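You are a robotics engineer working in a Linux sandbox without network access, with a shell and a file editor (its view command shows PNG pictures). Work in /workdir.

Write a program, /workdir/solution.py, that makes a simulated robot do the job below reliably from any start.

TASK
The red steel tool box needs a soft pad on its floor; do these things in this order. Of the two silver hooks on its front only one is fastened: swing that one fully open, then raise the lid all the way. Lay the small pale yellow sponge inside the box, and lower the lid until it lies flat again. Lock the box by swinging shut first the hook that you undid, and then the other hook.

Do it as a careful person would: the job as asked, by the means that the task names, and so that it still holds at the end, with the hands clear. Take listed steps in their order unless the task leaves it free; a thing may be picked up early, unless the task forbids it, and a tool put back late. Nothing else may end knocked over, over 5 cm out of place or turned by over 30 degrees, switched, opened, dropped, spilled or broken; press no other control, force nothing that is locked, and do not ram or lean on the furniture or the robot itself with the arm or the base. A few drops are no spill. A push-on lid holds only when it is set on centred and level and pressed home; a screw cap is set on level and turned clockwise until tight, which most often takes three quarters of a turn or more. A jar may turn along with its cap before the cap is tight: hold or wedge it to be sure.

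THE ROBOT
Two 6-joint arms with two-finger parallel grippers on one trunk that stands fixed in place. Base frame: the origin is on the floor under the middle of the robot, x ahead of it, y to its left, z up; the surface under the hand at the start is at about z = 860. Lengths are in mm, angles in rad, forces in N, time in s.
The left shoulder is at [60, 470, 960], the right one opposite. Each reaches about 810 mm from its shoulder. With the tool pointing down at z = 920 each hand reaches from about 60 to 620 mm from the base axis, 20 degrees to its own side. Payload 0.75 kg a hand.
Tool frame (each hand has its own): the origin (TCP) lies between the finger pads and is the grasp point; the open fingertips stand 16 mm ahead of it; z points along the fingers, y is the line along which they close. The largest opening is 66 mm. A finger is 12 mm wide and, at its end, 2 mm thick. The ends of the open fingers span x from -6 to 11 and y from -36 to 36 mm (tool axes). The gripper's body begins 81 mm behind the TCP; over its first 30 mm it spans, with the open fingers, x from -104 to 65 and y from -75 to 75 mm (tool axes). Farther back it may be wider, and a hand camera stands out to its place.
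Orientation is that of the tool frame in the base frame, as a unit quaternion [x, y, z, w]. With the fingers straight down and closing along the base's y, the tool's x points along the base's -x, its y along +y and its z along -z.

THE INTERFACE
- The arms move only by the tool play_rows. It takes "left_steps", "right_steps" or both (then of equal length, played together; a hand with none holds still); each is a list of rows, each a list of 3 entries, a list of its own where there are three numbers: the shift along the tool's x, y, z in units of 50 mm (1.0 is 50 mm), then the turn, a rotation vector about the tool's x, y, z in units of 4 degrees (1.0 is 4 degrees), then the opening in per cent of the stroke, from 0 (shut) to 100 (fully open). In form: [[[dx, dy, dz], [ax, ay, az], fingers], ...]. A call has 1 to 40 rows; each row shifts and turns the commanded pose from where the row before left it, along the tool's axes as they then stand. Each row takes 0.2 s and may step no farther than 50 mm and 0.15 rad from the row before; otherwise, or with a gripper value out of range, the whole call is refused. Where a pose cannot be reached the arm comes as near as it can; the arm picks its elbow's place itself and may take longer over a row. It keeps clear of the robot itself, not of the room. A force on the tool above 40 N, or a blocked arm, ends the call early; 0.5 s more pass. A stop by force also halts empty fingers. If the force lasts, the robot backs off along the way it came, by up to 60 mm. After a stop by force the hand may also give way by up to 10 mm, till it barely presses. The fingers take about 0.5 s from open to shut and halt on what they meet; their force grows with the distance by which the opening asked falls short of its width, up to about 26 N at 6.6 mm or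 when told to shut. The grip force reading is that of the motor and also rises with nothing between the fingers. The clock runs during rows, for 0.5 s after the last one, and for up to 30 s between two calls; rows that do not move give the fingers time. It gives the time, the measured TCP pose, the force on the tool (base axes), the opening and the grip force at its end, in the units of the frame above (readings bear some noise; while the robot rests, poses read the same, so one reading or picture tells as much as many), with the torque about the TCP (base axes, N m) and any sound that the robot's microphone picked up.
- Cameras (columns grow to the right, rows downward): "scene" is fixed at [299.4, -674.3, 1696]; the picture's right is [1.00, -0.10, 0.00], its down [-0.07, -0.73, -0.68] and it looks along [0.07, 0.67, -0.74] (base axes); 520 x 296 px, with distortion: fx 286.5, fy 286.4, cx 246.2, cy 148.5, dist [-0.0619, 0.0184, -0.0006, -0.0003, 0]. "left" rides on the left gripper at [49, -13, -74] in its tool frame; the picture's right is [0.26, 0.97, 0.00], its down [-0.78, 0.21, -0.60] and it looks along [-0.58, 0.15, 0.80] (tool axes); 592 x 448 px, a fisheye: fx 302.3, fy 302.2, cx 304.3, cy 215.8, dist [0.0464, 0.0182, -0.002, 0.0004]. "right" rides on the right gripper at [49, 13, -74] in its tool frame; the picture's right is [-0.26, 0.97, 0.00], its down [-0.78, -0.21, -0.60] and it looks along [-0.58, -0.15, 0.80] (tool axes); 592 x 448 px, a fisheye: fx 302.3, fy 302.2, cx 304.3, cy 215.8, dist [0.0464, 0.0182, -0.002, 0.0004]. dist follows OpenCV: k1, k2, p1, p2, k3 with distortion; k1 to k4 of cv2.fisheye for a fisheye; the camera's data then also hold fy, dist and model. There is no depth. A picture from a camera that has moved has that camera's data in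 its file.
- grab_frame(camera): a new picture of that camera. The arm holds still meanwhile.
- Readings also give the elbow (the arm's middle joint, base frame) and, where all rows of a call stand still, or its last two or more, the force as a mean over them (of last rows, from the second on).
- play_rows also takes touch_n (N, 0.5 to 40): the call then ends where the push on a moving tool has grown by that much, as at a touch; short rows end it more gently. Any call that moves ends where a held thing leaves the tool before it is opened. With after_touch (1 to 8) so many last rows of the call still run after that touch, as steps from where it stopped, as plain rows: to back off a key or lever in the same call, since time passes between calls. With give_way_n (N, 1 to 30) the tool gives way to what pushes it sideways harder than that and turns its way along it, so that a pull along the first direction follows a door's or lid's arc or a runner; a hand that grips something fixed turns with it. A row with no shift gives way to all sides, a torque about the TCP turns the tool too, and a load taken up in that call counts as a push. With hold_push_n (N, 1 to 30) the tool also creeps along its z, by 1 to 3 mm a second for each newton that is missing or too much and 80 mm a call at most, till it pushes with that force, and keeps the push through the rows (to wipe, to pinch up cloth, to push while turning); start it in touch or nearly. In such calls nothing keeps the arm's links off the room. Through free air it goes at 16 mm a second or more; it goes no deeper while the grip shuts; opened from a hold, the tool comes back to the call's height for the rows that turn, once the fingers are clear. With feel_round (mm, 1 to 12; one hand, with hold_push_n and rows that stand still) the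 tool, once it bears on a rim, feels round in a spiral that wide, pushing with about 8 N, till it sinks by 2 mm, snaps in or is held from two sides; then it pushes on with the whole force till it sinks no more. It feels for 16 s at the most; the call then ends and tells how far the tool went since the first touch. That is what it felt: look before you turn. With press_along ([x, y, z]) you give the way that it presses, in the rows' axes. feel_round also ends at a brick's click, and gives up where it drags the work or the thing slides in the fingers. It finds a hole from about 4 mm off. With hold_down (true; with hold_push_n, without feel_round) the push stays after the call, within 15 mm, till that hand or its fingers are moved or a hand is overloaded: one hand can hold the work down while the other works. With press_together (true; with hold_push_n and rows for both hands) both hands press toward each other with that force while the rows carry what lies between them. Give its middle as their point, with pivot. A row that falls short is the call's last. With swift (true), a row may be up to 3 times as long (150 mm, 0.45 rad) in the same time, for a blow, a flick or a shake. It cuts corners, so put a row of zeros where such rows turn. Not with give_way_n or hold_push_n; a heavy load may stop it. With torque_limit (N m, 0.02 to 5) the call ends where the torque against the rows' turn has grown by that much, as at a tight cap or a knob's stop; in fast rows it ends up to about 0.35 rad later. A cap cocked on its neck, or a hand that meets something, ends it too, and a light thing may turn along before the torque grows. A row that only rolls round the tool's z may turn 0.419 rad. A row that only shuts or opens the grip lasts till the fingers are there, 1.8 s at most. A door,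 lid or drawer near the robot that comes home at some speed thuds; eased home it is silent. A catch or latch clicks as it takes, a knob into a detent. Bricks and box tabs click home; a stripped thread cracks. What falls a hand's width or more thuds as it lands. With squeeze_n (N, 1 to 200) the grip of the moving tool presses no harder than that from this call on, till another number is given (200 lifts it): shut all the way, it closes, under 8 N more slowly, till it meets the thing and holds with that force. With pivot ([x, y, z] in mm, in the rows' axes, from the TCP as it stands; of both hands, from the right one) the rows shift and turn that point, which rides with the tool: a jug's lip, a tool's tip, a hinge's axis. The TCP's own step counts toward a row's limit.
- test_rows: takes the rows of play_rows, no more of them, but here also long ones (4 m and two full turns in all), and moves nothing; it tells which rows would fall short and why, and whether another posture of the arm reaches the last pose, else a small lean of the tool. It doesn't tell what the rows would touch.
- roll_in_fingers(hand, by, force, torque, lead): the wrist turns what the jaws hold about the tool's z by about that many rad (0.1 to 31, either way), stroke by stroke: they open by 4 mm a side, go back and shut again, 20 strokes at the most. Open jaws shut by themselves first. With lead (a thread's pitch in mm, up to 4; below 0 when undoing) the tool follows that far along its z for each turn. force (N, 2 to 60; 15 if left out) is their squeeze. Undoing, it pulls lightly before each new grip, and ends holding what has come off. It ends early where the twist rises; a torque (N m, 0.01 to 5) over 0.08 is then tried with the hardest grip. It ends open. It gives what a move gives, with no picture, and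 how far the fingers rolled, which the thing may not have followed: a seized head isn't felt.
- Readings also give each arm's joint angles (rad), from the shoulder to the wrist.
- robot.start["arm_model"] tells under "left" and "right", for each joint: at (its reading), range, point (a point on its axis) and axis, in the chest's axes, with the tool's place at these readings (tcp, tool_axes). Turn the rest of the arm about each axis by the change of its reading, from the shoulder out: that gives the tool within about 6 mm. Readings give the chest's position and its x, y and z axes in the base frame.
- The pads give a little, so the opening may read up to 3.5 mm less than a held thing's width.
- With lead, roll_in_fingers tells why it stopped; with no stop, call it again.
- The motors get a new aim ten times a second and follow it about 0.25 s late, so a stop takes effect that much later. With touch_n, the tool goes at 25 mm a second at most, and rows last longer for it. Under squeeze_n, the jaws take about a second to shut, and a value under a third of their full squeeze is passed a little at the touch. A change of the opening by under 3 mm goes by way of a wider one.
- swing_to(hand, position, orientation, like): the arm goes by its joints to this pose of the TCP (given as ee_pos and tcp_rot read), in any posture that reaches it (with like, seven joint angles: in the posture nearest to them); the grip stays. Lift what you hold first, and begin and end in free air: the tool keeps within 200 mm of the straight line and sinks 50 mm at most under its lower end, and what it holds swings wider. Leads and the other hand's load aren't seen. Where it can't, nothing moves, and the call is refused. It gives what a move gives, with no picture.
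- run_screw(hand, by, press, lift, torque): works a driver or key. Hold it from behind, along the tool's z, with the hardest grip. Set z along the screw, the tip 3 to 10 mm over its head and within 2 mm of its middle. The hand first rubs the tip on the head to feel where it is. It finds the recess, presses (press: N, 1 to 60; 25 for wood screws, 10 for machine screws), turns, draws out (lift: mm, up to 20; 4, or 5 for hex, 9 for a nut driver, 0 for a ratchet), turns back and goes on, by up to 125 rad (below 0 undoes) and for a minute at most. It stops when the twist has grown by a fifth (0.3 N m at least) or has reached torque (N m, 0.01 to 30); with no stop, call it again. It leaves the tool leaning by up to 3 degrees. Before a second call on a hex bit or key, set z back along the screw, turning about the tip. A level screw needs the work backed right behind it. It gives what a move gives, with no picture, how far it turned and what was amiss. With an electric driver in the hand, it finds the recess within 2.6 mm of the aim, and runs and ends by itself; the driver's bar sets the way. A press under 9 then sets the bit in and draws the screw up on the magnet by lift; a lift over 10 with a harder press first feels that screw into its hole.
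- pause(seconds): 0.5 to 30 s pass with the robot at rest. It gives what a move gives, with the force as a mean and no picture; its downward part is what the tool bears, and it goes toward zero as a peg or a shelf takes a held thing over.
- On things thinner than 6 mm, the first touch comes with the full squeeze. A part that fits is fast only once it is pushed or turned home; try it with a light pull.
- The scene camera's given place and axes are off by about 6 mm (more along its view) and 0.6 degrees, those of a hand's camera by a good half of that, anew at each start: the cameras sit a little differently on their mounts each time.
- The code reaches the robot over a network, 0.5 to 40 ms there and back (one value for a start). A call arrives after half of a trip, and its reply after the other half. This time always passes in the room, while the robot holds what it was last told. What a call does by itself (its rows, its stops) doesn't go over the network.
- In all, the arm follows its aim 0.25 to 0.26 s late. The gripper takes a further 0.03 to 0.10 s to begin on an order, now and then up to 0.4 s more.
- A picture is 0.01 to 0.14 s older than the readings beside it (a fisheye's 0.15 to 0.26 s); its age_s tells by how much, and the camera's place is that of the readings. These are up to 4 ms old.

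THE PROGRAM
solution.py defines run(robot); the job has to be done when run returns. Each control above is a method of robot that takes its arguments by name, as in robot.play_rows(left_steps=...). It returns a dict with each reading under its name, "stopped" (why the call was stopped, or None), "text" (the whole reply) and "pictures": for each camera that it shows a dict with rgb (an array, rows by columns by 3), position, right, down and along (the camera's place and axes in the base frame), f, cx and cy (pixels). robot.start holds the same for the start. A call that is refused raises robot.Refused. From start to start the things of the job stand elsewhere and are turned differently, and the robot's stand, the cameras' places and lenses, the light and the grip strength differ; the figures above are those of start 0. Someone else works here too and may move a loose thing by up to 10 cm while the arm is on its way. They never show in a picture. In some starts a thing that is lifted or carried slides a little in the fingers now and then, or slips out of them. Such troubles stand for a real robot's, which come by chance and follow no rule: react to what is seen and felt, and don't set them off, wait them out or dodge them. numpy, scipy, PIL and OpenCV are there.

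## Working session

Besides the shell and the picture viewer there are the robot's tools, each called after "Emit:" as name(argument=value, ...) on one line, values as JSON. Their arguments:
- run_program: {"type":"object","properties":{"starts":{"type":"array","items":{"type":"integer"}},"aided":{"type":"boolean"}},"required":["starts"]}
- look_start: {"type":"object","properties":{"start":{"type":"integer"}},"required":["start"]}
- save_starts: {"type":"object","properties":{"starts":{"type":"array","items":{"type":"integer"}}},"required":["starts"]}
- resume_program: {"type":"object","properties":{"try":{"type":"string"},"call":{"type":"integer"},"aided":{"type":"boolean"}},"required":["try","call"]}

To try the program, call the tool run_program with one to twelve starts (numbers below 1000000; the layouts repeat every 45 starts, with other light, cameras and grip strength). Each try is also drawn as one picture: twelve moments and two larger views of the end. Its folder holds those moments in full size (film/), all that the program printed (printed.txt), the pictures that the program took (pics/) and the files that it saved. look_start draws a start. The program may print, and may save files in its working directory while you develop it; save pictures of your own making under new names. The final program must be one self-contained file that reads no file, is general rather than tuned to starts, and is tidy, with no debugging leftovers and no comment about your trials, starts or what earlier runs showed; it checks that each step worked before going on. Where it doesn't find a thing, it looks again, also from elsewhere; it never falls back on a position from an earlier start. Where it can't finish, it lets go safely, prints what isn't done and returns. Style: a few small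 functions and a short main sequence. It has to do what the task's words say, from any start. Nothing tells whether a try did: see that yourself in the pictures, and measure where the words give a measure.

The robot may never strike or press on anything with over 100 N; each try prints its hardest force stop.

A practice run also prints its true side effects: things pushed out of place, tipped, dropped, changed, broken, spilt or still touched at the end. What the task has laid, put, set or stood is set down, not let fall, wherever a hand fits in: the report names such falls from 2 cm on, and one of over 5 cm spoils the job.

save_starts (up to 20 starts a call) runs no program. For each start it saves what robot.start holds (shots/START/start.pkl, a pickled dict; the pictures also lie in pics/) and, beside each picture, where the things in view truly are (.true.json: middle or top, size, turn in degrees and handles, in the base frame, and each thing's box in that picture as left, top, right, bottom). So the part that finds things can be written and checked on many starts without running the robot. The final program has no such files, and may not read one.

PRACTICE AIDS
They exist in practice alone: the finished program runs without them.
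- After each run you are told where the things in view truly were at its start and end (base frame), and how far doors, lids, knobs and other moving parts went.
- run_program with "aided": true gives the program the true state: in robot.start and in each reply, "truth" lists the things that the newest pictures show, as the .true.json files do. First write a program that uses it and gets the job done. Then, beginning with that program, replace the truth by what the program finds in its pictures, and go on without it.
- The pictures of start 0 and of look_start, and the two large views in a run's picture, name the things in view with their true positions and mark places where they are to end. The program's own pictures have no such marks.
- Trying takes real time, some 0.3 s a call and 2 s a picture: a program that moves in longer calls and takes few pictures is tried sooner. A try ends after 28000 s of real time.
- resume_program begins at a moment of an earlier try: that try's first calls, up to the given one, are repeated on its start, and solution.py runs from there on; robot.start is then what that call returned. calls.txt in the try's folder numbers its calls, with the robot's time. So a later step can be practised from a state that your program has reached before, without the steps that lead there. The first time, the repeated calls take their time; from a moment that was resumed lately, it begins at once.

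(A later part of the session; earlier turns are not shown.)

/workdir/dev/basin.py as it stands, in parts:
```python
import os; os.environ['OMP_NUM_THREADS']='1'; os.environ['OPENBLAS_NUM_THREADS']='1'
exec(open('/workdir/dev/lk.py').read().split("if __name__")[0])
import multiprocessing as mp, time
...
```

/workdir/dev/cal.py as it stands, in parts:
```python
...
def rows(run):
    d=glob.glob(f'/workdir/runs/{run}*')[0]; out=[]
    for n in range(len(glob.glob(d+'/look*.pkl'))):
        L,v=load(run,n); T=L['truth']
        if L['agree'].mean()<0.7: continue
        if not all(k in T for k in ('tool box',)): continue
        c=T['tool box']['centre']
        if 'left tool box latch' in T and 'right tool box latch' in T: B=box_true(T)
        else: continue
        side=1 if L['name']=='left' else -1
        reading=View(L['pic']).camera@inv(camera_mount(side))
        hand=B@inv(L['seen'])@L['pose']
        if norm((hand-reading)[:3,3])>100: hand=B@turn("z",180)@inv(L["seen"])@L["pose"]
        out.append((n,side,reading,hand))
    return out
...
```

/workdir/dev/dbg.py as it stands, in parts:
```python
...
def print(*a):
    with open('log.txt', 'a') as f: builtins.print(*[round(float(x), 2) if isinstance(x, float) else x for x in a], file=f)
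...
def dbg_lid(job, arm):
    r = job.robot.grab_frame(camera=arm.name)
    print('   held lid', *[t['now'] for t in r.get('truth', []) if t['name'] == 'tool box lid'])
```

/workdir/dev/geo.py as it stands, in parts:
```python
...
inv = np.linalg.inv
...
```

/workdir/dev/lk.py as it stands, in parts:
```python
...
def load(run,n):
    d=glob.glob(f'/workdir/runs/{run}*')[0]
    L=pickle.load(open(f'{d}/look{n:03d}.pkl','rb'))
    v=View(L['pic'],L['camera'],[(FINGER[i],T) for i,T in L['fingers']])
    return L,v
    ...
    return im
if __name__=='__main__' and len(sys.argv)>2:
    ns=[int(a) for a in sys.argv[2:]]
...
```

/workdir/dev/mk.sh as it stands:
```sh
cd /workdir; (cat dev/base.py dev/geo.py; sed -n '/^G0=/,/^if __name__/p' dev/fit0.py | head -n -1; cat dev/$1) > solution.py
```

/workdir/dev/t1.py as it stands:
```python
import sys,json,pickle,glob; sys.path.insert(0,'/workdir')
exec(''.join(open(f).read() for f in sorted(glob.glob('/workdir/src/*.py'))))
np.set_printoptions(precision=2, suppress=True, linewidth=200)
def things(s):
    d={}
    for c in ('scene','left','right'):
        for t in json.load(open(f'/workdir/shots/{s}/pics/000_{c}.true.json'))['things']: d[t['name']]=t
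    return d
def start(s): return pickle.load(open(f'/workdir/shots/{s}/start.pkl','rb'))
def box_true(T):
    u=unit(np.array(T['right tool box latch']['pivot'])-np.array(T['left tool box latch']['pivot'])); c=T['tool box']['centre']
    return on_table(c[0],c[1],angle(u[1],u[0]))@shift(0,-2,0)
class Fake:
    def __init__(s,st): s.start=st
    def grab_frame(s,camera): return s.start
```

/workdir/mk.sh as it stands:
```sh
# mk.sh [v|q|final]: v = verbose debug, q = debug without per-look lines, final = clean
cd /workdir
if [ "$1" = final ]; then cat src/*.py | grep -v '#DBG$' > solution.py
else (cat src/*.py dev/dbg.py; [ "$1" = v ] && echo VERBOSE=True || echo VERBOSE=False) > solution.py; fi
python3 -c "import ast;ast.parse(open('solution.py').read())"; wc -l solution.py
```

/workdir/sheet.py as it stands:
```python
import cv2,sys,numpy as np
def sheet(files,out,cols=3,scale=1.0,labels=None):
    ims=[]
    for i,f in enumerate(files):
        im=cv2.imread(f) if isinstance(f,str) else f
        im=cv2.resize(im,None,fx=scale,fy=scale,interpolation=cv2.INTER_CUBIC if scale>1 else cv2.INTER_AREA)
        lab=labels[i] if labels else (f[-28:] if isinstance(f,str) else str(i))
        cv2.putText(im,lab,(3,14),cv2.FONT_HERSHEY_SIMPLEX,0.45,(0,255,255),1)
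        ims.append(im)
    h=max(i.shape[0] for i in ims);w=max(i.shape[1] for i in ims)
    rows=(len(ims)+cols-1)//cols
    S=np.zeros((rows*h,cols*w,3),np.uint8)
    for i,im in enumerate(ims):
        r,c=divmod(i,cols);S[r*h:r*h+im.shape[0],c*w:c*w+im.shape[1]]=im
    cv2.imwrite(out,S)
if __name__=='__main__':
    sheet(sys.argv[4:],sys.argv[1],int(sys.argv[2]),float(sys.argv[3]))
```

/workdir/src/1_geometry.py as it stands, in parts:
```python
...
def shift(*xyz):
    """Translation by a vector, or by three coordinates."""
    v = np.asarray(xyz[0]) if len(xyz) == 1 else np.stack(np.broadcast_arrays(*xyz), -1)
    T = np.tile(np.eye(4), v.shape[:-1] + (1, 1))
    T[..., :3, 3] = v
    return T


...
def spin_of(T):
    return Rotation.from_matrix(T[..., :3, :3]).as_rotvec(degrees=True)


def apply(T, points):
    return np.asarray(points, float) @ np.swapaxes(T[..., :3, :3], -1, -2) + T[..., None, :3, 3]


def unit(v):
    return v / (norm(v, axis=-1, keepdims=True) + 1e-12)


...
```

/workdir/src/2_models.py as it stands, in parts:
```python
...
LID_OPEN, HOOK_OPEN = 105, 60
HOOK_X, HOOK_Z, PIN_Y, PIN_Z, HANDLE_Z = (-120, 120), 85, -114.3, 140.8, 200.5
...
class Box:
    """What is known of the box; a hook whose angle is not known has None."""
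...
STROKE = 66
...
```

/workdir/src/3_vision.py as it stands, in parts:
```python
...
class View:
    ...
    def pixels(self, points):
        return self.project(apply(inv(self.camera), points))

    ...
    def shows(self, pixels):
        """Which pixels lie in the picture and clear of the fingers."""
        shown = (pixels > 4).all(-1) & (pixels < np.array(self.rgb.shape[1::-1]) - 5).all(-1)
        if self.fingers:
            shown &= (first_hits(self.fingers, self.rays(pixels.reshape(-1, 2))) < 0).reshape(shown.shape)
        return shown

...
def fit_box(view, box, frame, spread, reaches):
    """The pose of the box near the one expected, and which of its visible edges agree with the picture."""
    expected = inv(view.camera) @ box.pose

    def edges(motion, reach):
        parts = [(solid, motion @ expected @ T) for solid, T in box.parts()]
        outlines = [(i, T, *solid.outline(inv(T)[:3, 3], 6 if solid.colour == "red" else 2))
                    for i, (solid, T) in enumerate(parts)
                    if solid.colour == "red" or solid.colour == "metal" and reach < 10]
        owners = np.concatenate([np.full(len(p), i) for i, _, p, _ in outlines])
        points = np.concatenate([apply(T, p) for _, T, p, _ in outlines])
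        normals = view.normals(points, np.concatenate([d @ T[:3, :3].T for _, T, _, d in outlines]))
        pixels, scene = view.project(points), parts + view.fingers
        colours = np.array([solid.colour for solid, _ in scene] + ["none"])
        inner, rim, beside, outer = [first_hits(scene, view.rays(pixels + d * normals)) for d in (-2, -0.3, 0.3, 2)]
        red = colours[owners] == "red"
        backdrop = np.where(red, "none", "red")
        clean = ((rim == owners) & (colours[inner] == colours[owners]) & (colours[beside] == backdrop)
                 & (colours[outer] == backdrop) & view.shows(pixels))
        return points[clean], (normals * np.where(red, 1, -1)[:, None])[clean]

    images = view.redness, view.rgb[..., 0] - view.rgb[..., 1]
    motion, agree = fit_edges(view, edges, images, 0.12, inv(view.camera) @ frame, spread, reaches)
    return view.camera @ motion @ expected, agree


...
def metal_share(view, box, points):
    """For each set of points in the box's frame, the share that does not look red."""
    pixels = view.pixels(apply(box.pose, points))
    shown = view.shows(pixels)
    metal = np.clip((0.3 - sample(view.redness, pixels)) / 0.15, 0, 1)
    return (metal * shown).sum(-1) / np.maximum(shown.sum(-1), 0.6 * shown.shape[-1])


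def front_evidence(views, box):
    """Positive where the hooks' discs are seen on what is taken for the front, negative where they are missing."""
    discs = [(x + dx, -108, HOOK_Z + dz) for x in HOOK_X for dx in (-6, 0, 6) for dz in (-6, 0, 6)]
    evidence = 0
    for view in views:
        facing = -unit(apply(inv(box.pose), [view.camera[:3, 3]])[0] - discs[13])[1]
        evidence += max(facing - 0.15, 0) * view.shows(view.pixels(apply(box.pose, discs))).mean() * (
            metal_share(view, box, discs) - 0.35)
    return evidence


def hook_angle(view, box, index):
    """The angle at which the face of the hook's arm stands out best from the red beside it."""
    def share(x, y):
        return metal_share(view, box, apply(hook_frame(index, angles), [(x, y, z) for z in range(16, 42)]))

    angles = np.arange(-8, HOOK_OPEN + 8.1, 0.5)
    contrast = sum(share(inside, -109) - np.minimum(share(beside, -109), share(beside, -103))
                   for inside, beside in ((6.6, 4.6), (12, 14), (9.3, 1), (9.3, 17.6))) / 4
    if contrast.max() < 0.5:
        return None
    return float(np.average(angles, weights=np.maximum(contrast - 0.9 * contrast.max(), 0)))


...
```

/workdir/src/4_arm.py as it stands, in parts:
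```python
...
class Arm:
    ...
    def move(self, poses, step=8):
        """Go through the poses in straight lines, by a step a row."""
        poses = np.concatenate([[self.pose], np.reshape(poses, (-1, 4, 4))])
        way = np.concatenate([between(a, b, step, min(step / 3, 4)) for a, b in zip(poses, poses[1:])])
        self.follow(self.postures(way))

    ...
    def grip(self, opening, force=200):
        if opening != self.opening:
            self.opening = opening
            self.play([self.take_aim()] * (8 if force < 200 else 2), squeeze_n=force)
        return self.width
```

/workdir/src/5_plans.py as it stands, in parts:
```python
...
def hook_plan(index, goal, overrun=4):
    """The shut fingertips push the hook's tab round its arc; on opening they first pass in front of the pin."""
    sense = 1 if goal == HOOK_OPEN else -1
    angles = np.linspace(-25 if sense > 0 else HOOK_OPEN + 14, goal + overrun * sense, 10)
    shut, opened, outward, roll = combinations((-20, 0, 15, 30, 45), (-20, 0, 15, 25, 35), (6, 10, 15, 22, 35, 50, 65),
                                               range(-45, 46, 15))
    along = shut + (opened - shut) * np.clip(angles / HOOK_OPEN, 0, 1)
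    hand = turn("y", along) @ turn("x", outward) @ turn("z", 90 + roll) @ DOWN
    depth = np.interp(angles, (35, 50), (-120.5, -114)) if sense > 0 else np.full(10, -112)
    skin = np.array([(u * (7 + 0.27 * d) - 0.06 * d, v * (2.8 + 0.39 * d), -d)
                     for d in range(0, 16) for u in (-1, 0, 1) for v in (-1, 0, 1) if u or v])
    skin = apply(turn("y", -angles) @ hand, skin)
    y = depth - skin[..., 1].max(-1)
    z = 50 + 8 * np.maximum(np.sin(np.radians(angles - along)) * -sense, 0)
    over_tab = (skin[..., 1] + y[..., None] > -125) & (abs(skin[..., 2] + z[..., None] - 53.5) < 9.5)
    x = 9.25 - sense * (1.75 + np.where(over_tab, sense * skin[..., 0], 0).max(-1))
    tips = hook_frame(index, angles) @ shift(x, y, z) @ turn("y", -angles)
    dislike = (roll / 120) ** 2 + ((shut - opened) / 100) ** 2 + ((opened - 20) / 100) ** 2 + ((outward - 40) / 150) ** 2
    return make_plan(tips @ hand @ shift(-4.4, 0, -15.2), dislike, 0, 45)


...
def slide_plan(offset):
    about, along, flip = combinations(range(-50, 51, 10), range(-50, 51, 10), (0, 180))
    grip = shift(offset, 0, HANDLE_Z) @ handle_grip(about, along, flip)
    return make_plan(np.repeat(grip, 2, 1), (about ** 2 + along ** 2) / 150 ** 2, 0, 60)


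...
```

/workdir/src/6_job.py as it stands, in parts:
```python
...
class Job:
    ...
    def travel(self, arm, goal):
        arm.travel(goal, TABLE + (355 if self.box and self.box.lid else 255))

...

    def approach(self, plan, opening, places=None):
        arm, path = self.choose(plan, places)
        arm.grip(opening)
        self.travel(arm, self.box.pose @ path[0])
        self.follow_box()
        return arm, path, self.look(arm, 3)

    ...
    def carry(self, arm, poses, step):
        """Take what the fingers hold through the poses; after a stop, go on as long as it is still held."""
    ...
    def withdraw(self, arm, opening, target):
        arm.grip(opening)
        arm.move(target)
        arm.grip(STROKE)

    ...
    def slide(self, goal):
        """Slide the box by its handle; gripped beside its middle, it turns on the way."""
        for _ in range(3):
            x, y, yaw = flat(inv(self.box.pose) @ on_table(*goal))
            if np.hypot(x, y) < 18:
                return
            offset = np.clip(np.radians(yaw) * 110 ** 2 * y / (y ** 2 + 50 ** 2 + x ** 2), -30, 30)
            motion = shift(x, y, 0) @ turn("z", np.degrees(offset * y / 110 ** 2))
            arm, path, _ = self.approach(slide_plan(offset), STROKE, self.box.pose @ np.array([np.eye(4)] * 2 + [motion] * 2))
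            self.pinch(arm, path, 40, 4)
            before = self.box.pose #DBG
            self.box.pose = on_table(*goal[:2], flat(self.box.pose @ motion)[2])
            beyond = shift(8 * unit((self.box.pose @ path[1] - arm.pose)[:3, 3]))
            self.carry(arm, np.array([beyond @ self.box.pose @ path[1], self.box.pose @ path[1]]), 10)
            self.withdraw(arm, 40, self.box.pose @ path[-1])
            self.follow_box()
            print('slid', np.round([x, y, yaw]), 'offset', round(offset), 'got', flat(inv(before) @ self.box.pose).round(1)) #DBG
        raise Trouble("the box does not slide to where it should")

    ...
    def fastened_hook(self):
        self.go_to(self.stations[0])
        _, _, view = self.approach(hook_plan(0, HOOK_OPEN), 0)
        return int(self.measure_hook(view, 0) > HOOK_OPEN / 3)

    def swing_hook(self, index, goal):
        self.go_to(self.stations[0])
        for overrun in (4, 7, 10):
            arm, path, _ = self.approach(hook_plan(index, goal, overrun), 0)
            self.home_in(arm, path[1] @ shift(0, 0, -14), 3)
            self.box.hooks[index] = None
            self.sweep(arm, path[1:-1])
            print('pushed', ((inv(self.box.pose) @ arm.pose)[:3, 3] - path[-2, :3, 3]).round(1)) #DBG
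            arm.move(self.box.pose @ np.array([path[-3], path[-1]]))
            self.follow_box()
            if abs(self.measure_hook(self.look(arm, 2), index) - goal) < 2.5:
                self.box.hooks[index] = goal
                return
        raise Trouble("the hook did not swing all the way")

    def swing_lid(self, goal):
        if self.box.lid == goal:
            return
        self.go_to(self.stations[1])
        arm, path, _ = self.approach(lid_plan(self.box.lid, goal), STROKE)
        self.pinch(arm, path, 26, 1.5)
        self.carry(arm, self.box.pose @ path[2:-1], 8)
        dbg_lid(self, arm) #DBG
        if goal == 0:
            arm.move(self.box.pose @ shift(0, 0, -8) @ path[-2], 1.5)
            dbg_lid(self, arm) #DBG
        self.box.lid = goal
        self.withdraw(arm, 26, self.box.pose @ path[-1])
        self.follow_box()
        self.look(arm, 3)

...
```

View /tmp/a.png

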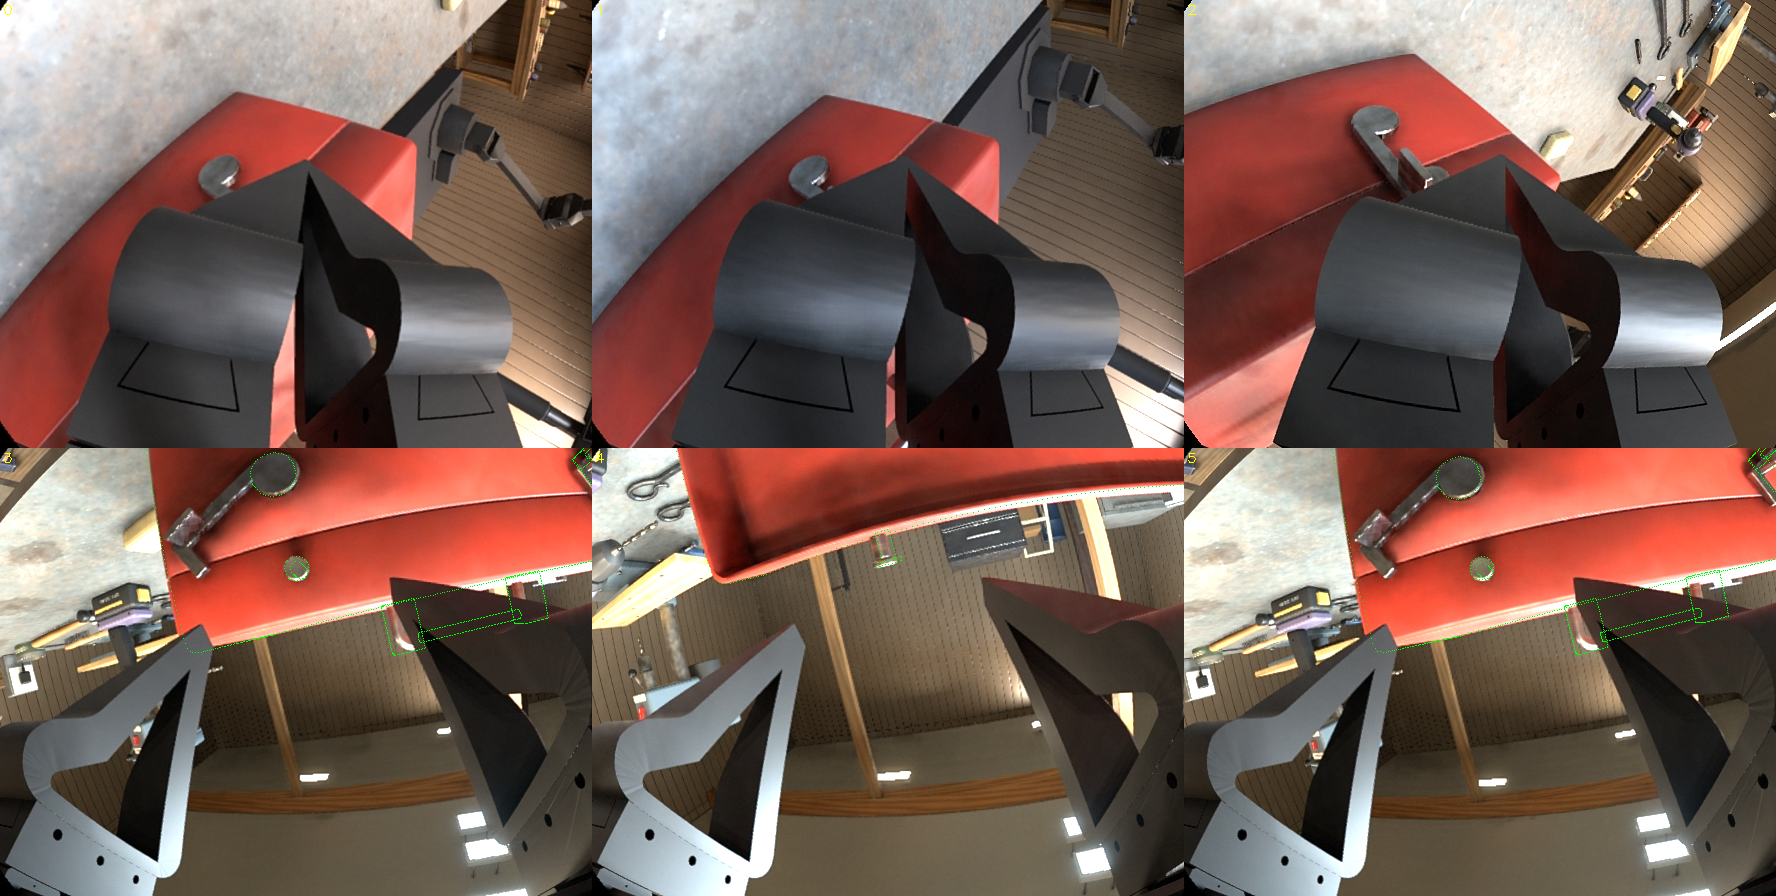

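```bash
cd /workdir; grep -B6 -A4 "thud" runs/015_start43/log.txt | cut -c1-110; grep -h "^front" runs/015*/log.txt | tr '\n' ';'; echo; cat > dev/ag.py <<'EOF'
import os; os.environ['OMP_NUM_THREADS']='1'; os.environ['OPENBLAS_NUM_THREADS']='1'
exec(open('/workdir/dev/lk.py').read().split("if __name__")[0])
import multiprocessing as mp
cv2.setNumThreads(1)
def one(a):
    run,n=a; L,v=load(run,n); out=[]; red=v.redness
    for clip in (9,0.35,0.27,0.2):
        v.redness=np.minimum(red,clip)
        s,ag=fit_box(v,Box(L['prior'],L['lid'],L['hooks']),L['pose'],np.repeat([9,1.5],3),(40,20,10,5,3,3))
        out.append([ag.mean() if len(ag) else 0,norm(spin_of(inv(L['prior'])@s)),norm(apply(inv(s),[L['pose'][:3,3]])-apply(inv(L['prior']),[L['pose'][:3,3]]))])
    return out
if __name__=='__main__':
  for run in sys.argv[1:]:
    N=len(glob.glob(glob.glob(f'/workdir/runs/{run}*')[0]+'/look*.pkl'))
    with mp.Pool() as P: R=np.array(P.map(one,[(run,n) for n in range(2,N)],1))
    print(run,'agree',R[...,0].mean(0),'min',R[...,0].min(0),'rot',R[...,1].mean(0),'mm',R[...,2].mean(0))
EOF
python3 dev/ag.py 015_start0 015_start19 015_start43 014_start13 014_start1/ 015_start9
```

```text
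plan 1 0.09 478.0 [-0.5  -0.84 -0.22] [-0.5  -0.56 -0.66]
  scene12 398/423 [-0.1  0.  -0. ] [1.9 3.1]
  look15 l 130/153 [ 0.2 -0.  -0.1] [-0.   0.1  0. ] left=60.0 lid=105.0 right=60.0
  look16 l 92/117 [0.6 0.4 0.1] [ 0. -0.  0.] left=60.0 lid=105.0 right=60.0
   off [0.4 0.9 0.4]
pinch 9.7 [ 0.8 -0.1  1. ]
   sound 293.9 ['heard: thud']
carried 6.4 [ 2.7  2.8 -5.5]
   held lid -0.0
   held lid -0.0
  scene13 488/491 [ 0.2  0.4 -0.1] [1.4 3.1]
front 0.0 0.05;front 0.0 0.14;front 0.0 -0.11;front 0.0 -0.14;front -0.18 0.0;front 0.0 -0.27;
015_start0 agree [0.87 0.88 0.88 0.83] min [0.61 0.62 0.72 0.69] rot [1.01 0.94 0.81 0.81] mm [2.88 2.69 2.46 2.51]
015_start19 agree [0.85 0.84 0.82 0.82] min [0.69 0.68 0.67 0.67] rot [0.7  0.68 0.61 0.6 ] mm [3.69 3.53 2.78 2.78]
015_start43 agree [0.86 0.85 0.81 0.8 ] min [0.66 0.66 0.67 0.67] rot [0.54 0.55 0.49 0.49] mm [3.14 3.25 2.22 2.14]
014_start13 agree [0.88 0.88 0.87 0.86] min [0.72 0.71 0.72 0.72] rot [0.53 0.51 0.48 0.48] mm [2.37 2.44 2.36 2.35]Traceback (most recent call last):
  File "/workdir/dev/ag.py", line 16, in <module>
    print(run,'agree',R[...,0].mean(0),'min',R[...,0].min(0),'rot',R[...,1].mean(0),'mm',R[...,2].mean(0))
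                      ~^^^^^^^
IndexError: index 0 is out of bounds for axis 0 with size 0
```

```bash
cd /workdir
python3 - <<'EOF'
p='src/3_vision.py'; s=open(p).read()
s=s.replace("images = view.redness, view.rgb","images = np.minimum(view.redness, 0.27), view.rgb")
a=s.index("    discs = [(x + dx"); b=s.index("def hook_angle")
s=s[:a]+'''    discs = np.array([(x + dx, -108, HOOK_Z + dz) for x in HOOK_X for dx in (-6, 0, 6) for dz in (-6, 0, 6)])
    evidence = 0
    for view, disc in itertools.product(views, np.split(discs, 2)):
        facing = -unit(apply(inv(box.pose), [view.camera[:3, 3]])[0] - disc[4])[1]
        contrast = metal_share(view, box, disc) - metal_share(view, box, disc - [28, 0, 0])
        evidence += max(facing - 0.1, 0) * view.shows(view.pixels(apply(box.pose, disc))).mean() * (contrast - 0.35)
    return evidence


'''+s[b:]
open(p,'w').write(s)
p='src/5_plans.py'; s=open(p).read()
s=s.replace("dislike, 0, 45)","dislike, 0, 80)")
open(p,'w').write(s)
p='src/6_job.py'; s=open(p).read()
s=s.replace("def approach(self, plan, opening, places=None):","def approach(self, plan, places=None):").replace('''        arm.grip(opening)
        self.travel(arm, self.box.pose @ path[0])''','''        self.travel(arm, self.box.pose @ path[0])''')
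s=s.replace("slide_plan(offset), STROKE, ","slide_plan(offset), ").replace("hook_plan(0, HOOK_OPEN), 0)","hook_plan(0, HOOK_OPEN))").replace("overrun), 0)\n","overrun))\n            arm.grip(0)\n").replace("goal), STROKE)","goal))")
s=s.replace('''            arm.move(self.box.pose @ np.array([path[-3], path[-1]]))
''','''            self.withdraw(arm, 0, self.box.pose @ np.array([path[-3], path[-1]]))
''')
a=s.index("        self.carry(arm, self.box.pose @ path[2:-1], 8)"); b=s.index("        self.box.lid = goal")
s=s[:a]+'''        self.carry(arm, self.box.pose @ path[2:-3], 8)
        self.carry(arm, self.box.pose @ np.array([path[-3], path[-2], shift(0, 0, 0 if goal else -4) @ path[-2]]), 2)
        dbg_lid(self, arm) #DBG
'''+s[b:]
open(p,'w').write(s)
EOF
bash mk.sh v
```

```text
1093 solution.py
```

Emit:
run_program(starts=[9,34,22,11,39,2], aided=true)

```text
start 9: the program ran to its end; ended at 647 s after 314 calls; force stops 0; side effects: toolbox was pushed out of place; picture: runs/016_start9/film.png
truly, at the start (base frame, mm): left tool box latch middle [699.0, -147.0, 974.0], turned to 0.0 degrees (shut 0.0, open 60.0); tool box lid middle [583.0, -40.0, 1017.0], turned to -0.0 degrees (shut 0.0, open 105.0); waxing sponge middle [450.0, -370.0, 874.0]; tool box middle [581.0, -40.0, 922.0], turned 94.0 degrees; right tool box latch middle [679.0, 116.0, 955.0], turned to 60.0 degrees (shut 0.0, open 60.0); drill chuck middle [628.0, -531.0, 1058.0], turned to 0.0 degrees (shut 0.0, open 360.0); drill direction switch middle [609.0, -629.0, 1024.0], slid to 5.0 (shut -5.0, open 5.0); drill trigger middle [617.0, -607.0, 1015.0], slid to -0.0 (shut 0.0, open 8.0); cordless drill middle [614.0, -629.0, 998.0], turned 82.0 degrees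; drill battery release latch middle [622.0, -568.0, 886.0], turned to -0.0 degrees (shut 0.0, open 14.0); steel bench block middle [630.0, 470.0, 870.0], turned -97.0 degrees; drill battery middle [614.0, -624.0, 884.0], turned 82.0 degrees; wooden vee block middle [615.0, 330.0, 876.0], turned -86.0 degrees
truly, at the end (base frame, mm): left tool box latch middle [489.0, 213.0, 955.0], turned to 60.0 degrees (shut 0.0, open 60.0); tool box lid middle [378.0, 302.0, 1017.0], turned to -0.0 degrees (shut 0.0, open 105.0); waxing sponge middle [450.0, -370.0, 874.0]; tool box middle [376.0, 301.0, 922.0], turned 92.0 degrees; right tool box latch middle [481.0, 453.0, 955.0], turned to 60.0 degrees (shut 0.0, open 60.0)
truly, parts that move: left tool box latch turns from 0 (shut) to 60 (open) degrees: 0 at the start, 0 to 60 on the way, 60 at the end; tool box lid turns from 0 (shut) to 105 (open) degrees: -0 at the start, -0 to -0 on the way, -0 at the end; right tool box latch turns from 0 (shut) to 60 (open) degrees: 60 at the start, 60 to 60 on the way, 60 at the end; drill chuck turns from 0 (shut) to 360 (open) degrees: 0 at the start, 0 to 0 on the way, 0 at the end; drill direction switch slides from -5 (shut) to 5 (open) mm: 5 at the start, 5 to 5 on the way, 5 at the end; drill trigger slides from 0 (shut) to 8 (open) mm: -0 at the start, -0 to -0 on the way, -0 at the end; drill battery release latch turns from 0 (shut) to 14 (open) degrees: -0 at the start, -0 to -0 on the way, -0 at the end; broom head bristles turns from 0 (shut) to 28 (open) degrees: 0.1 at the start, 0.1 to 0.1 on the way, 0.1 at the end

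start 34: the program ran to its end; ended at 678 s after 335 calls; force stops 0; side effects: toolbox was pushed out of place; picture: runs/016_start34/film.png
truly, at the start (base frame, mm): left tool box latch middle [645.0, -138.0, 974.0], turned to 0.0 degrees (shut 0.0, open 60.0); tool box lid middle [554.0, -9.0, 1017.0], turned to -0.0 degrees (shut 0.0, open 105.0); waxing sponge middle [450.0, -270.0, 874.0]; tool box middle [552.0, -9.0, 922.0], turned 82.0 degrees; right tool box latch middle [681.0, 122.0, 955.0], turned to 60.0 degrees (shut 0.0, open 60.0); drill direction switch middle [609.0, -529.0, 1024.0], slid to 5.0 (shut -5.0, open 5.0); drill chuck middle [628.0, -431.0, 1058.0], turned to 0.0 degrees (shut 0.0, open 360.0); drill trigger middle [617.0, -507.0, 1015.0], slid to -0.0 (shut 0.0, open 8.0); cordless drill middle [614.0, -529.0, 998.0], turned 82.0 degrees; drill battery middle [614.0, -524.0, 884.0], turned 82.0 degrees; drill battery release latch middle [622.0, -468.0, 886.0], turned to -0.0 degrees (shut 0.0, open 14.0); wooden vee block middle [615.0, 430.0, 876.0], turned -86.0 degrees; steel bench block middle [630.0, 570.0, 870.0], turned -97.0 degrees
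truly, at the end (base frame, mm): left tool box latch middle [485.0, 219.0, 955.0], turned to 60.0 degrees (shut 0.0, open 60.0); tool box lid middle [376.0, 309.0, 1017.0], turned to -0.0 degrees (shut 0.0, open 105.0); waxing sponge middle [450.0, -270.0, 874.0]; tool box middle [374.0, 309.0, 922.0], turned 91.0 degrees; right tool box latch middle [481.0, 459.0, 955.0], turned to 60.0 degrees (shut 0.0, open 60.0)
truly, parts that move: left tool box latch turns from 0 (shut) to 60 (open) degrees: 0 at the start, 0 to 60 on the way, 60 at the end; tool box lid turns from 0 (shut) to 105 (open) degrees: -0 at the start, -0 to -0 on the way, -0 at the end; right tool box latch turns from 0 (shut) to 60 (open) degrees: 60 at the start, 60 to 60 on the way, 60 at the end; drill direction switch slides from -5 (shut) to 5 (open) mm: 5 at the start, 5 to 5 on the way, 5 at the end; drill chuck turns from 0 (shut) to 360 (open) degrees: 0 at the start, 0 to 0 on the way, 0 at the end; drill trigger slides from 0 (shut) to 8 (open) mm: -0 at the start, -0 to -0 on the way, -0 at the end; drill battery release latch turns from 0 (shut) to 14 (open) degrees: -0 at the start, -0 to -0 on the way, -0 at the end; broom head bristles turns from 0 (shut) to 28 (open) degrees: 0.1 at the start, 0.1 to 0.1 on the way, 0.1 at the end

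start 22: the program ran to its end; ended at 509 s after 211 calls; force stops 0; side effects: none; picture: runs/016_start22/film.png
truly, at the start (base frame, mm): left tool box latch middle [626.0, -110.0, 974.0], turned to 0.0 degrees (shut 0.0, open 60.0); tool box lid middle [532.0, 16.0, 1017.0], turned to -0.0 degrees (shut 0.0, open 105.0); waxing sponge middle [400.0, -320.0, 874.0]; tool box middle [530.0, 16.0, 922.0], turned 84.0 degrees; right tool box latch middle [655.0, 151.0, 955.0], turned to 60.0 degrees (shut 0.0, open 60.0); drill chuck middle [578.0, -481.0, 1058.0], turned to 0.0 degrees (shut 0.0, open 360.0); drill direction switch middle [559.0, -579.0, 1024.0], slid to 5.0 (shut -5.0, open 5.0); drill trigger middle [567.0, -557.0, 1015.0], slid to -0.0 (shut 0.0, open 8.0); cordless drill middle [564.0, -579.0, 998.0], turned 82.0 degrees; drill battery release latch middle [572.0, -518.0, 886.0], turned to -0.0 degrees (shut 0.0, open 14.0); drill battery middle [564.0, -574.0, 884.0], turned 82.0 degrees; wooden vee block middle [565.0, 380.0, 876.0], turned -86.0 degrees; steel bench block middle [580.0, 520.0, 870.0], turned -97.0 degrees
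truly, at the end (base frame, mm): left tool box latch middle [624.0, -115.0, 974.0], turned to 0.1 degrees (shut 0.0, open 60.0); tool box lid middle [527.0, 8.0, 1017.0], turned to -0.0 degrees (shut 0.0, open 105.0); tool box middle [525.0, 8.0, 922.0], turned 85.0 degrees; right tool box latch middle [644.0, 124.0, 974.0], turned to 0.0 degrees (shut 0.0, open 60.0)
truly, parts that move: left tool box latch turns from 0 (shut) to 60 (open) degrees: 0 at the start, 0 to 60 on the way, 0.1 at the end; tool box lid turns from 0 (shut) to 105 (open) degrees: -0 at the start, -0 to 105 on the way, -0 at the end; right tool box latch turns from 0 (shut) to 60 (open) degrees: 60 at the start, -0 to 60 on the way, 0 at the end; drill chuck turns from 0 (shut) to 360 (open) degrees: 0 at the start, 0 to 0 on the way, 0 at the end; drill direction switch slides from -5 (shut) to 5 (open) mm: 5 at the start, 5 to 5 on the way, 5 at the end; drill trigger slides from 0 (shut) to 8 (open) mm: -0 at the start, -0 to -0 on the way, -0 at the end; drill battery release latch turns from 0 (shut) to 14 (open) degrees: -0 at the start, -0 to -0 on the way, -0 at the end; broom head bristles turns from 0 (shut) to 28 (open) degrees: 0.1 at the start, 0.1 to 0.1 on the way, 0.1 at the end

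start 11: the program ran to its end; ended at 117 s after 52 calls; force stops 0; side effects: none; picture: runs/016_start11/film.png
truly, at the start (base frame, mm): left tool box latch middle [612.0, -144.0, 974.0], turned to 0.0 degrees (shut 0.0, open 60.0); tool box lid middle [523.0, -14.0, 1017.0], turned to -0.0 degrees (shut 0.0, open 105.0); waxing sponge middle [400.0, -320.0, 874.0]; tool box middle [521.0, -14.0, 922.0], turned 81.0 degrees; right tool box latch middle [652.0, 116.0, 955.0], turned to 60.0 degrees (shut 0.0, open 60.0); drill chuck middle [578.0, -481.0, 1058.0], turned to 0.0 degrees (shut 0.0, open 360.0); drill direction switch middle [559.0, -579.0, 1024.0], slid to 5.0 (shut -5.0, open 5.0); drill trigger middle [567.0, -557.0, 1015.0], slid to -0.0 (shut 0.0, open 8.0); cordless drill middle [564.0, -579.0, 998.0], turned 82.0 degrees; drill battery release latch middle [572.0, -518.0, 886.0], turned to -0.0 degrees (shut 0.0, open 14.0); drill battery middle [564.0, -574.0, 884.0], turned 82.0 degrees; wooden vee block middle [565.0, 380.0, 876.0], turned -86.0 degrees; steel bench block middle [580.0, 520.0, 870.0], turned -97.0 degrees
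truly, at the end (base frame, mm): left tool box latch middle [612.0, -144.0, 974.0], turned to 0.0 degrees (shut 0.0, open 60.0); tool box lid middle [523.0, -14.0, 1017.0], turned to -0.0 degrees (shut 0.0, open 105.0); waxing sponge middle [400.0, -320.0, 874.0]; tool box middle [521.0, -14.0, 922.0], turned 81.0 degrees; right tool box latch middle [652.0, 116.0, 955.0], turned to 60.0 degrees (shut 0.0, open 60.0)
truly, parts that move: left tool box latch turns from 0 (shut) to 60 (open) degrees: 0 at the start, 0 to 0 on the way, 0 at the end; tool box lid turns from 0 (shut) to 105 (open) degrees: -0 at the start, -0 to -0 on the way, -0 at the end; right tool box latch turns from 0 (shut) to 60 (open) degrees: 60 at the start, 60 to 60 on the way, 60 at the end; drill chuck turns from 0 (shut) to 360 (open) degrees: 0 at the start, 0 to 0 on the way, 0 at the end; drill direction switch slides from -5 (shut) to 5 (open) mm: 5 at the start, 5 to 5 on the way, 5 at the end; drill trigger slides from 0 (shut) to 8 (open) mm: -0 at the start, -0 to -0 on the way, -0 at the end; drill battery release latch turns from 0 (shut) to 14 (open) degrees: -0 at the start, -0 to -0 on the way, -0 at the end

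start 39: the program ran to its end; ended at 482 s after 197 calls; force stops 2, the hardest at 40 N; side effects: none; picture: runs/016_start39/film.png
truly, at the start (base frame, mm): left tool box latch middle [379.0, 232.0, 974.0], turned to 0.0 degrees (shut 0.0, open 60.0); tool box lid middle [486.0, 116.0, 1017.0], turned to -0.0 degrees (shut 0.0, open 105.0); waxing sponge middle [350.0, -70.0, 874.0]; tool box middle [488.0, 116.0, 922.0], turned -90.0 degrees; right tool box latch middle [377.0, -31.0, 955.0], turned to 60.0 degrees (shut 0.0, open 60.0); cordless drill middle [514.0, -329.0, 998.0], turned 82.0 degrees; drill chuck middle [528.0, -231.0, 1058.0], turned to 0.0 degrees (shut 0.0, open 360.0); ball-peen hammer middle [532.0, -598.0, 873.0], turned 86.0 degrees; drill battery middle [514.0, -324.0, 884.0], turned 82.0 degrees; drill battery release latch middle [522.0, -268.0, 886.0], turned to -0.0 degrees (shut 0.0, open 14.0); soapstone stick middle [620.0, -540.0, 862.0], turned -75.0 degrees
truly, at the end (base frame, mm): left tool box latch middle [383.0, 236.0, 974.0], turned to 0.1 degrees (shut 0.0, open 60.0); tool box lid middle [492.0, 122.0, 1017.0], turned to -0.0 degrees (shut 0.0, open 105.0); tool box middle [494.0, 122.0, 922.0], turned -89.0 degrees; right tool box latch middle [386.0, -4.0, 974.0], turned to 0.0 degrees (shut 0.0, open 60.0); drill direction switch middle [509.0, -329.0, 1024.0], slid to 5.0 (shut -5.0, open 5.0); cordless drill middle [514.0, -329.0, 998.0], turned 82.0 degrees; drill trigger middle [517.0, -307.0, 1015.0], slid to -0.0 (shut 0.0, open 8.0); drill chuck middle [528.0, -231.0, 1058.0], turned to 0.0 degrees (shut 0.0, open 360.0)
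truly, parts that move: left tool box latch turns from 0 (shut) to 60 (open) degrees: 0 at the start, 0 to 60 on the way, 0.1 at the end; tool box lid turns from 0 (shut) to 105 (open) degrees: -0 at the start, -0 to 105 on the way, -0 at the end; right tool box latch turns from 0 (shut) to 60 (open) degrees: 60 at the start, -0 to 60 on the way, 0 at the end; drill chuck turns from 0 (shut) to 360 (open) degrees: 0 at the start, 0 to 0 on the way, 0 at the end; drill battery release latch turns from 0 (shut) to 14 (open) degrees: -0 at the start, -0 to -0 on the way, -0 at the end; drill direction switch slides from -5 (shut) to 5 (open) mm: 5 at the start, 5 to 5 on the way, 5 at the end; drill trigger slides from 0 (shut) to 8 (open) mm: -0 at the start, -0 to -0 on the way, -0 at the end

start 2: the program ran to its end; ended at 426 s after 165 calls; force stops 1, the hardest at 40 N; side effects: none; picture: runs/016_start2/film.png
truly, at the start (base frame, mm): left tool box latch middle [352.0, 220.0, 974.0], turned to 0.0 degrees (shut 0.0, open 60.0); tool box lid middle [466.0, 111.0, 1017.0], turned to -0.0 degrees (shut 0.0, open 105.0); waxing sponge middle [350.0, -170.0, 874.0]; tool box middle [468.0, 111.0, 922.0], turned -87.0 degrees; right tool box latch middle [367.0, -42.0, 955.0], turned to 60.0 degrees (shut 0.0, open 60.0); drill direction switch middle [509.0, -429.0, 1024.0], slid to 5.0 (shut -5.0, open 5.0); cordless drill middle [514.0, -429.0, 998.0], turned 82.0 degrees; drill trigger middle [517.0, -407.0, 1015.0], slid to -0.0 (shut 0.0, open 8.0); drill chuck middle [528.0, -331.0, 1058.0], turned to 0.0 degrees (shut 0.0, open 360.0); drill battery middle [514.0, -424.0, 884.0], turned 82.0 degrees; drill battery release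 latch middle [522.0, -368.0, 886.0], turned to -0.0 degrees (shut 0.0, open 14.0); ball-peen hammer middle [532.0, -698.0, 873.0], turned 86.0 degrees
truly, at the end (base frame, mm): left tool box latch middle [347.0, 212.0, 974.0], turned to 0.1 degrees (shut 0.0, open 60.0); tool box lid middle [463.0, 106.0, 1017.0], turned to -0.0 degrees (shut 0.0, open 105.0); tool box middle [465.0, 107.0, 922.0], turned -85.0 degrees; right tool box latch middle [366.0, -27.0, 974.0], turned to 0.0 degrees (shut 0.0, open 60.0); drill chuck middle [528.0, -331.0, 1058.0], turned to 0.0 degrees (shut 0.0, open 360.0); drill direction switch middle [509.0, -429.0, 1024.0], slid to 5.0 (shut -5.0, open 5.0); drill trigger middle [517.0, -407.0, 1015.0], slid to -0.0 (shut 0.0, open 8.0); cordless drill middle [514.0, -429.0, 998.0], turned 82.0 degrees
truly, parts that move: left tool box latch turns from 0 (shut) to 60 (open) degrees: 0 at the start, 0 to 60 on the way, 0.1 at the end; tool box lid turns from 0 (shut) to 105 (open) degrees: -0 at the start, -0 to 105 on the way, -0 at the end; right tool box latch turns from 0 (shut) to 60 (open) degrees: 60 at the start, -0 to 60 on the way, 0 at the end; drill direction switch slides from -5 (shut) to 5 (open) mm: 5 at the start, 5 to 5 on the way, 5 at the end; drill trigger slides from 0 (shut) to 8 (open) mm: -0 at the start, -0 to -0 on the way, -0 at the end; drill chuck turns from 0 (shut) to 360 (open) degrees: 0 at the start, 0 to 0 on the way, 0 at the end; drill battery release latch turns from 0 (shut) to 14 (open) degrees: -0 at the start, -0 to -0 on the way, -0 at the end
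```

```bash
cd /workdir && python3 dev/sm.py 016
```

```text
## 016_start11
   prepare() track [0.66, 3.0, 2.125]
   fastened_hook() look3 l 7/37 [ 0.1 -0.3  0. ] [ 0.   0.1 -0. ] left=0.0 lid=-0.0 right=60.0
   fastened_hook() fastened_hook: the left camera does not show the box where it was expected
   fastened_hook() survey 0.97 0 [527.2   0.2  81.3] 0.95
   fastened_hook() look7 l 9/38 [ 0.1 -0.3  0.3] [ 0.   0.1 -0. ] left=0.0 lid=-0.0 right=60.0
   fastened_hook() fastened_hook: the left camera does not show the box where it was expected
   fastened_hook() survey 0.97 0 [527.2   0.1  81.4] 0.95
   fastened_hook() look11 l 9/38 [ 0.  -0.2  0.4] [-0.  0. -0.] left=0.0 lid=-0.0 right=60.0
   fastened_hook() fastened_hook: the left camera does not show the box where it was expected
   fastened_hook() survey 0.97 0 [527.4   0.1  81.3] 0.95
   fastened_hook() look15 l 8/38 [ 0.1 -0.4  0.3] [ 0.   0.1 -0. ] left=0.0 lid=-0.0 right=60.0
   fastened_hook() fastened_hook: the left camera does not show the box where it was expected
   fastened_hook() gave up at fastened_hook
## 016_start2
   prepare() track [0.16, 1.75, 1.75]
   lid(0,) STOP 245.8 stopped in row 37 (left hand): the force on the tool passed its limit at 40 N (the readings are from after the stop); the commanded pose is
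   lid(0,) carry the left arm was stopped: stopped in row 37 (left hand): the force on the tool passed its limit at 40 N (the readings are from after the stop); 
   lid(0,) F 252.1 [-7.8, 4.2, 35.8]
   lid(0,) carried 9.8 [12.3 -0.4 31.7]
   lid(0,) held lid 7.0
   lid(0,) F 258.1 [-7.8, 6.1, 34.4]
   lid(0,) scene9 135/359 [-16.4 -42.8   1.1] [-0.9 27.8]
   lid(0,) look16 l 10/111 [-8.  -7.  -5.7] [-1.1  1.6 -0.4] left=60.0 lid=10.2
   lid(0,) swing_lid: the left camera does not show the box where it was expected
   lid(0,) sound 278.7 ['heard: thud']
   lid(0,) survey 0.77 0 [253.5 133.7 -84.4] 0.63
   lid(0,) sponge 0.38 [509. 532.  16.]
## 016_start22
   prepare() track [0.57, 3.0, 2.0]
   fastened_hook() look3 l 58/88 [ 0.1 -0.2  0.3] [0.1 0.1 0. ] left=0.0 lid=-0.0 right=60.0
   fastened_hook() scene2 457/493 [ 8.9 -7.4  0.8] [3.5 2.9]
   fastened_hook() pinch 7.2 [ 0.3 -1.  -4.4]
   lid(105,) look13 l 80/115 [ 0.3 -0.   1.1] [ 0.1 -0.1 -0.2] left=60.0 lid=-0.0 right=60.0
   lay_sponge() sponge 0.74 [ 4.  2. -2.]
   lid(0,) sound 304.1 ['heard: thud']
   go_to(0,) look31 l 59/89 [-0.1  0.1  0.4] [0.1 0.1 0. ] left=0.1 lid=-0.0 right=0.0
   go_to(0,) scene23 408/411 [-8.3  5.   0.9] [3.7 3.6]
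## 016_start34
   prepare() track [1.34, 3.0, 2.0]
   fastened_hook() look5 l 58/88 [-0.2  0.1  1. ] [ 0.1 -0.  -0. ] left=0.0 lid=-0.0 right=60.0
   fastened_hook() plan 1 1.25 558.0 [-
   hook(0,60) plan 1 1.25 558.0 [-
   hook(0,60) look12 l 123/178 [ 1.1  2.7 -6.3] [ 0.2 -1.8 -0.8] left=9.9 lid=-0.0 right=60.0
   hook(0,60) plan 1 1.2 556.0 [-0
   hook(0,60) look15 l 119/178 [-0.6  4.2 -6.2] [ 0.4 -1.6 -0.7] left=58.5 lid=-0.0 right=60.0
   hook(0,60) plan 1 1.04 551.0 [-
   hook(0,60) look16 l 95/140 [ 2.2 -1.9  2.6] [-0.5  0.9  1.1] left=58.5 lid=-0.0 right=60.0
   hook(0,60) look19 l 117/179 [-1.3  4.5 -6.2] [ 0.7 -1.3 -0.7] left=60.0 lid=-0.0 right=60.0
   hook(0,60) swing_hook: the hook did not swing all the way
   hook(0,60) survey 0.97 0 [363.1 310.4  91.5] 0.85
   hook(0,60) plan 1 1.14 555.0 [-
   hook(0,60) plan 1 1.1 553.0 [-0
   hook(0,60) look25 l 95/141 [ 2.2 -1.6  2.5] [-0.5  0.6  1.2] left=60.0 lid=-0.0 right=60.0
   hook(0,60) plan 1 1.06 552.0 [-
   hook(0,60) look33 l 109/179 [-1.1  4.2 -6.6] [ 0.6 -1.8 -0.7] left=60.0 lid=-0.0 right=60.0
   hook(0,60) swing_hook: the hook did not swing all the way
   hook(0,60) survey 0.97 0 [363.6 309.8  91.5] 0.88
   hook(0,60) plan 1 1.15 555.0 [-
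   hook(0,60) plan 1 1.11 554.0 [-
   hook(0,60) look43 l 123/179 [-0.2  3.6 -6.8] [ 0.5 -1.8 -0.7] left=60.0 lid=-0.0 right=60.0
   hook(0,60) plan 1 1.07 552.0 [-
   hook(0,60) look46 l 115/178 [-0.6  4.1 -7.3] [ 0.4 -2.1 -0.7] left=60.0 lid=-0.0 right=60.0
   hook(0,60) swing_hook: the hook did not swing all the way
   hook(0,60) survey 0.97 0 [363.9 309.7  91.5] 0.86
   hook(0,60) plan 1 1.16 555.0 [-
   hook(0,60) plan 1 1.12 554.0 [-
   hook(0,60) look55 l 119/179 [-1.   3.7 -6.4] [ 0.6 -1.5 -0.5] left=60.0 lid=-0.0 right=60.0
   hook(0,60) plan 1 1.08 553.0 [-
   hook(0,60) look56 l 93/141 [ 2.4 -1.2  2.2] [-0.5  0.6  1.1] left=60.0 lid=-0.0 right=60.0
   hook(0,60) look59 l 117/179 [-1.3  4.8 -6. ] [ 0.9 -1.3 -0.6] left=60.0 lid=-0.0 right=60.0
   hook(0,60) swing_hook: the hook did not swing all the way
   hook(0,60) gave up at swing_hook
## 016_start39
   prepare() track [0.9, 2.0, 2.0]
   lay_sponge() plan -1 0.97 560.0 [
   lay_sponge() STOP 231.2 stopped in row 22 (right hand): the force on the tool passed its limit at 40 N (the readings are from after the stop); the commanded pose i
   lay_sponge() carry the right arm was stopped: stopped in row 22 (right hand): the force on the tool passed its limit at 40 N (the readings are from after the stop)
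   lay_sponge() F 234.5 [-10.6, -29.6, 23.7]
   lay_sponge() carried 39.2 [ 1.5  7.  47.2]
   lay_sponge() F 235.8 [-7.4, -23.5, 27.1]
   lid(0,) look14 l 44/44 [-0.6 -0.6  0.1] [-0.1  0.  -0. ] left=60.0 lid=105.0 right=60.0
   lid(0,) look15 l 43/44 [0.3 0.3 0.1] [-0.1  0.   0. ] left=60.0 lid=105.0 right=60.0
   lid(0,) look16 l 45/45 [0.1 0.  0. ] [ 0. -0.  0.] left=60.0 lid=105.0 right=60.0
   lid(0,) pinch 11.7 [ 0.3  1.3 -4.2]
   hook(0,0) STOP 309.6 stopped in row 4 (left hand): the force on the tool passed its limit at 40 N (the readings are from after the stop); the commanded pose is 
   hook(0,0) swing_hook: the left arm was stopped: stopped in row 4 (left hand): the force on the tool passed its limit at 40 N (the readings are from after the st
   hook(0,0) survey 0.87 0 [314.8 213.8 -93.9] 0.52
   hook(0,0) sponge 0.29 [ 707. -245.   20.]
## 016_start9
   prepare() track [1.32, 3.0, 2.125]
   fastened_hook() look3 r 68/100 [-0.1 -0.3  0.1] [-0.1  0.1  0.1] left=0.0 lid=-0.0 right=60.0
   fastened_hook() plan 1 1.24 559.0 [-
   hook(0,60) plan 1 1.23 558.0 [-
   hook(0,60) plan 1 1.18 557.0 [-
   hook(0,60) look11 l 96/142 [ 2.7 -1.1  2. ] [-0.5 -0.1  0.9] left=37.6 lid=-0.0
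   hook(0,60) look13 l 125/181 [-1.9  3.6 -4.9] [ 0.8 -0.5 -0.5] left=60.0 lid=-0.0 right=60.0
   hook(0,60) plan 1 1.13 555.0 [-
   hook(0,60) look14 l 88/142 [ 3.4 -1.1  1.6] [-0.3 -0.3  1.1] left=60.0 lid=-0.0
   hook(0,60) look16 l 126/183 [-2.1  4.3 -4.9] [ 1.  -0.6 -0.6] left=60.0 lid=-0.0 right=60.0
   hook(0,60) swing_hook: the hook did not swing all the way
   hook(0,60) survey 0.73 0 [367.1 308.9  91.5] 0.96
   hook(0,60) plan 1 1.23 558.0 [-
   hook(0,60) plan 1 1.18 557.0 [-
   hook(0,60) look22 l 88/140 [ 3.1 -0.5  1.1] [-0.3 -0.5  1.1] left=60.0 lid=-0.0
   hook(0,60) plan 1 1.13 555.0 [-
   hook(0,60) look26 l 92/143 [ 3.1 -0.4  1. ] [-0.3 -0.3  1.1] left=60.0 lid=-0.0
   hook(0,60) look29 l 126/183 [-2.3  3.9 -5.5] [ 1.  -1.1 -0.6] left=60.0 lid=-0.0 right=60.0
   hook(0,60) swing_hook: the hook did not swing all the way
   hook(0,60) survey 0.74 0 [367.2 309.2  91.5] 0.96
   hook(0,60) plan 1 1.23 558.0 [-
   hook(0,60) plan 1 1.18 557.0 [-
   hook(0,60) look36 l 97/141 [ 3.  -1.1  2.2] [-0.7  0.1  0.5] left=60.0 lid=-0.0
   hook(0,60) plan 1 1.13 556.0 [-
   hook(0,60) look39 l 94/143 [ 2.4 -0.4  1.4] [-0.2 -0.   1.1] left=60.0 lid=-0.0
   hook(0,60) swing_hook: the hook did not swing all the way
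   hook(0,60) survey 0.73 0 [367.3 309.5  91.5] 0.96
   hook(0,60) plan 1 1.23 558.0 [-
   hook(0,60) plan 1 1.18 557.0 [-
   hook(0,60) look48 l 98/144 [2.9 0.2 1.7] [-0.1 -0.4  0.9] left=60.0 lid=-0.0
   hook(0,60) plan 1 1.13 556.0 [-
   hook(0,60) look53 l 123/182 [-1.4  2.8 -7.1] [ 0.6 -1.8 -0.5] left=60.0 lid=-0.0 right=60.0
   hook(0,60) swing_hook: the hook did not swing all the way
   hook(0,60) gave up at swing_hook
```

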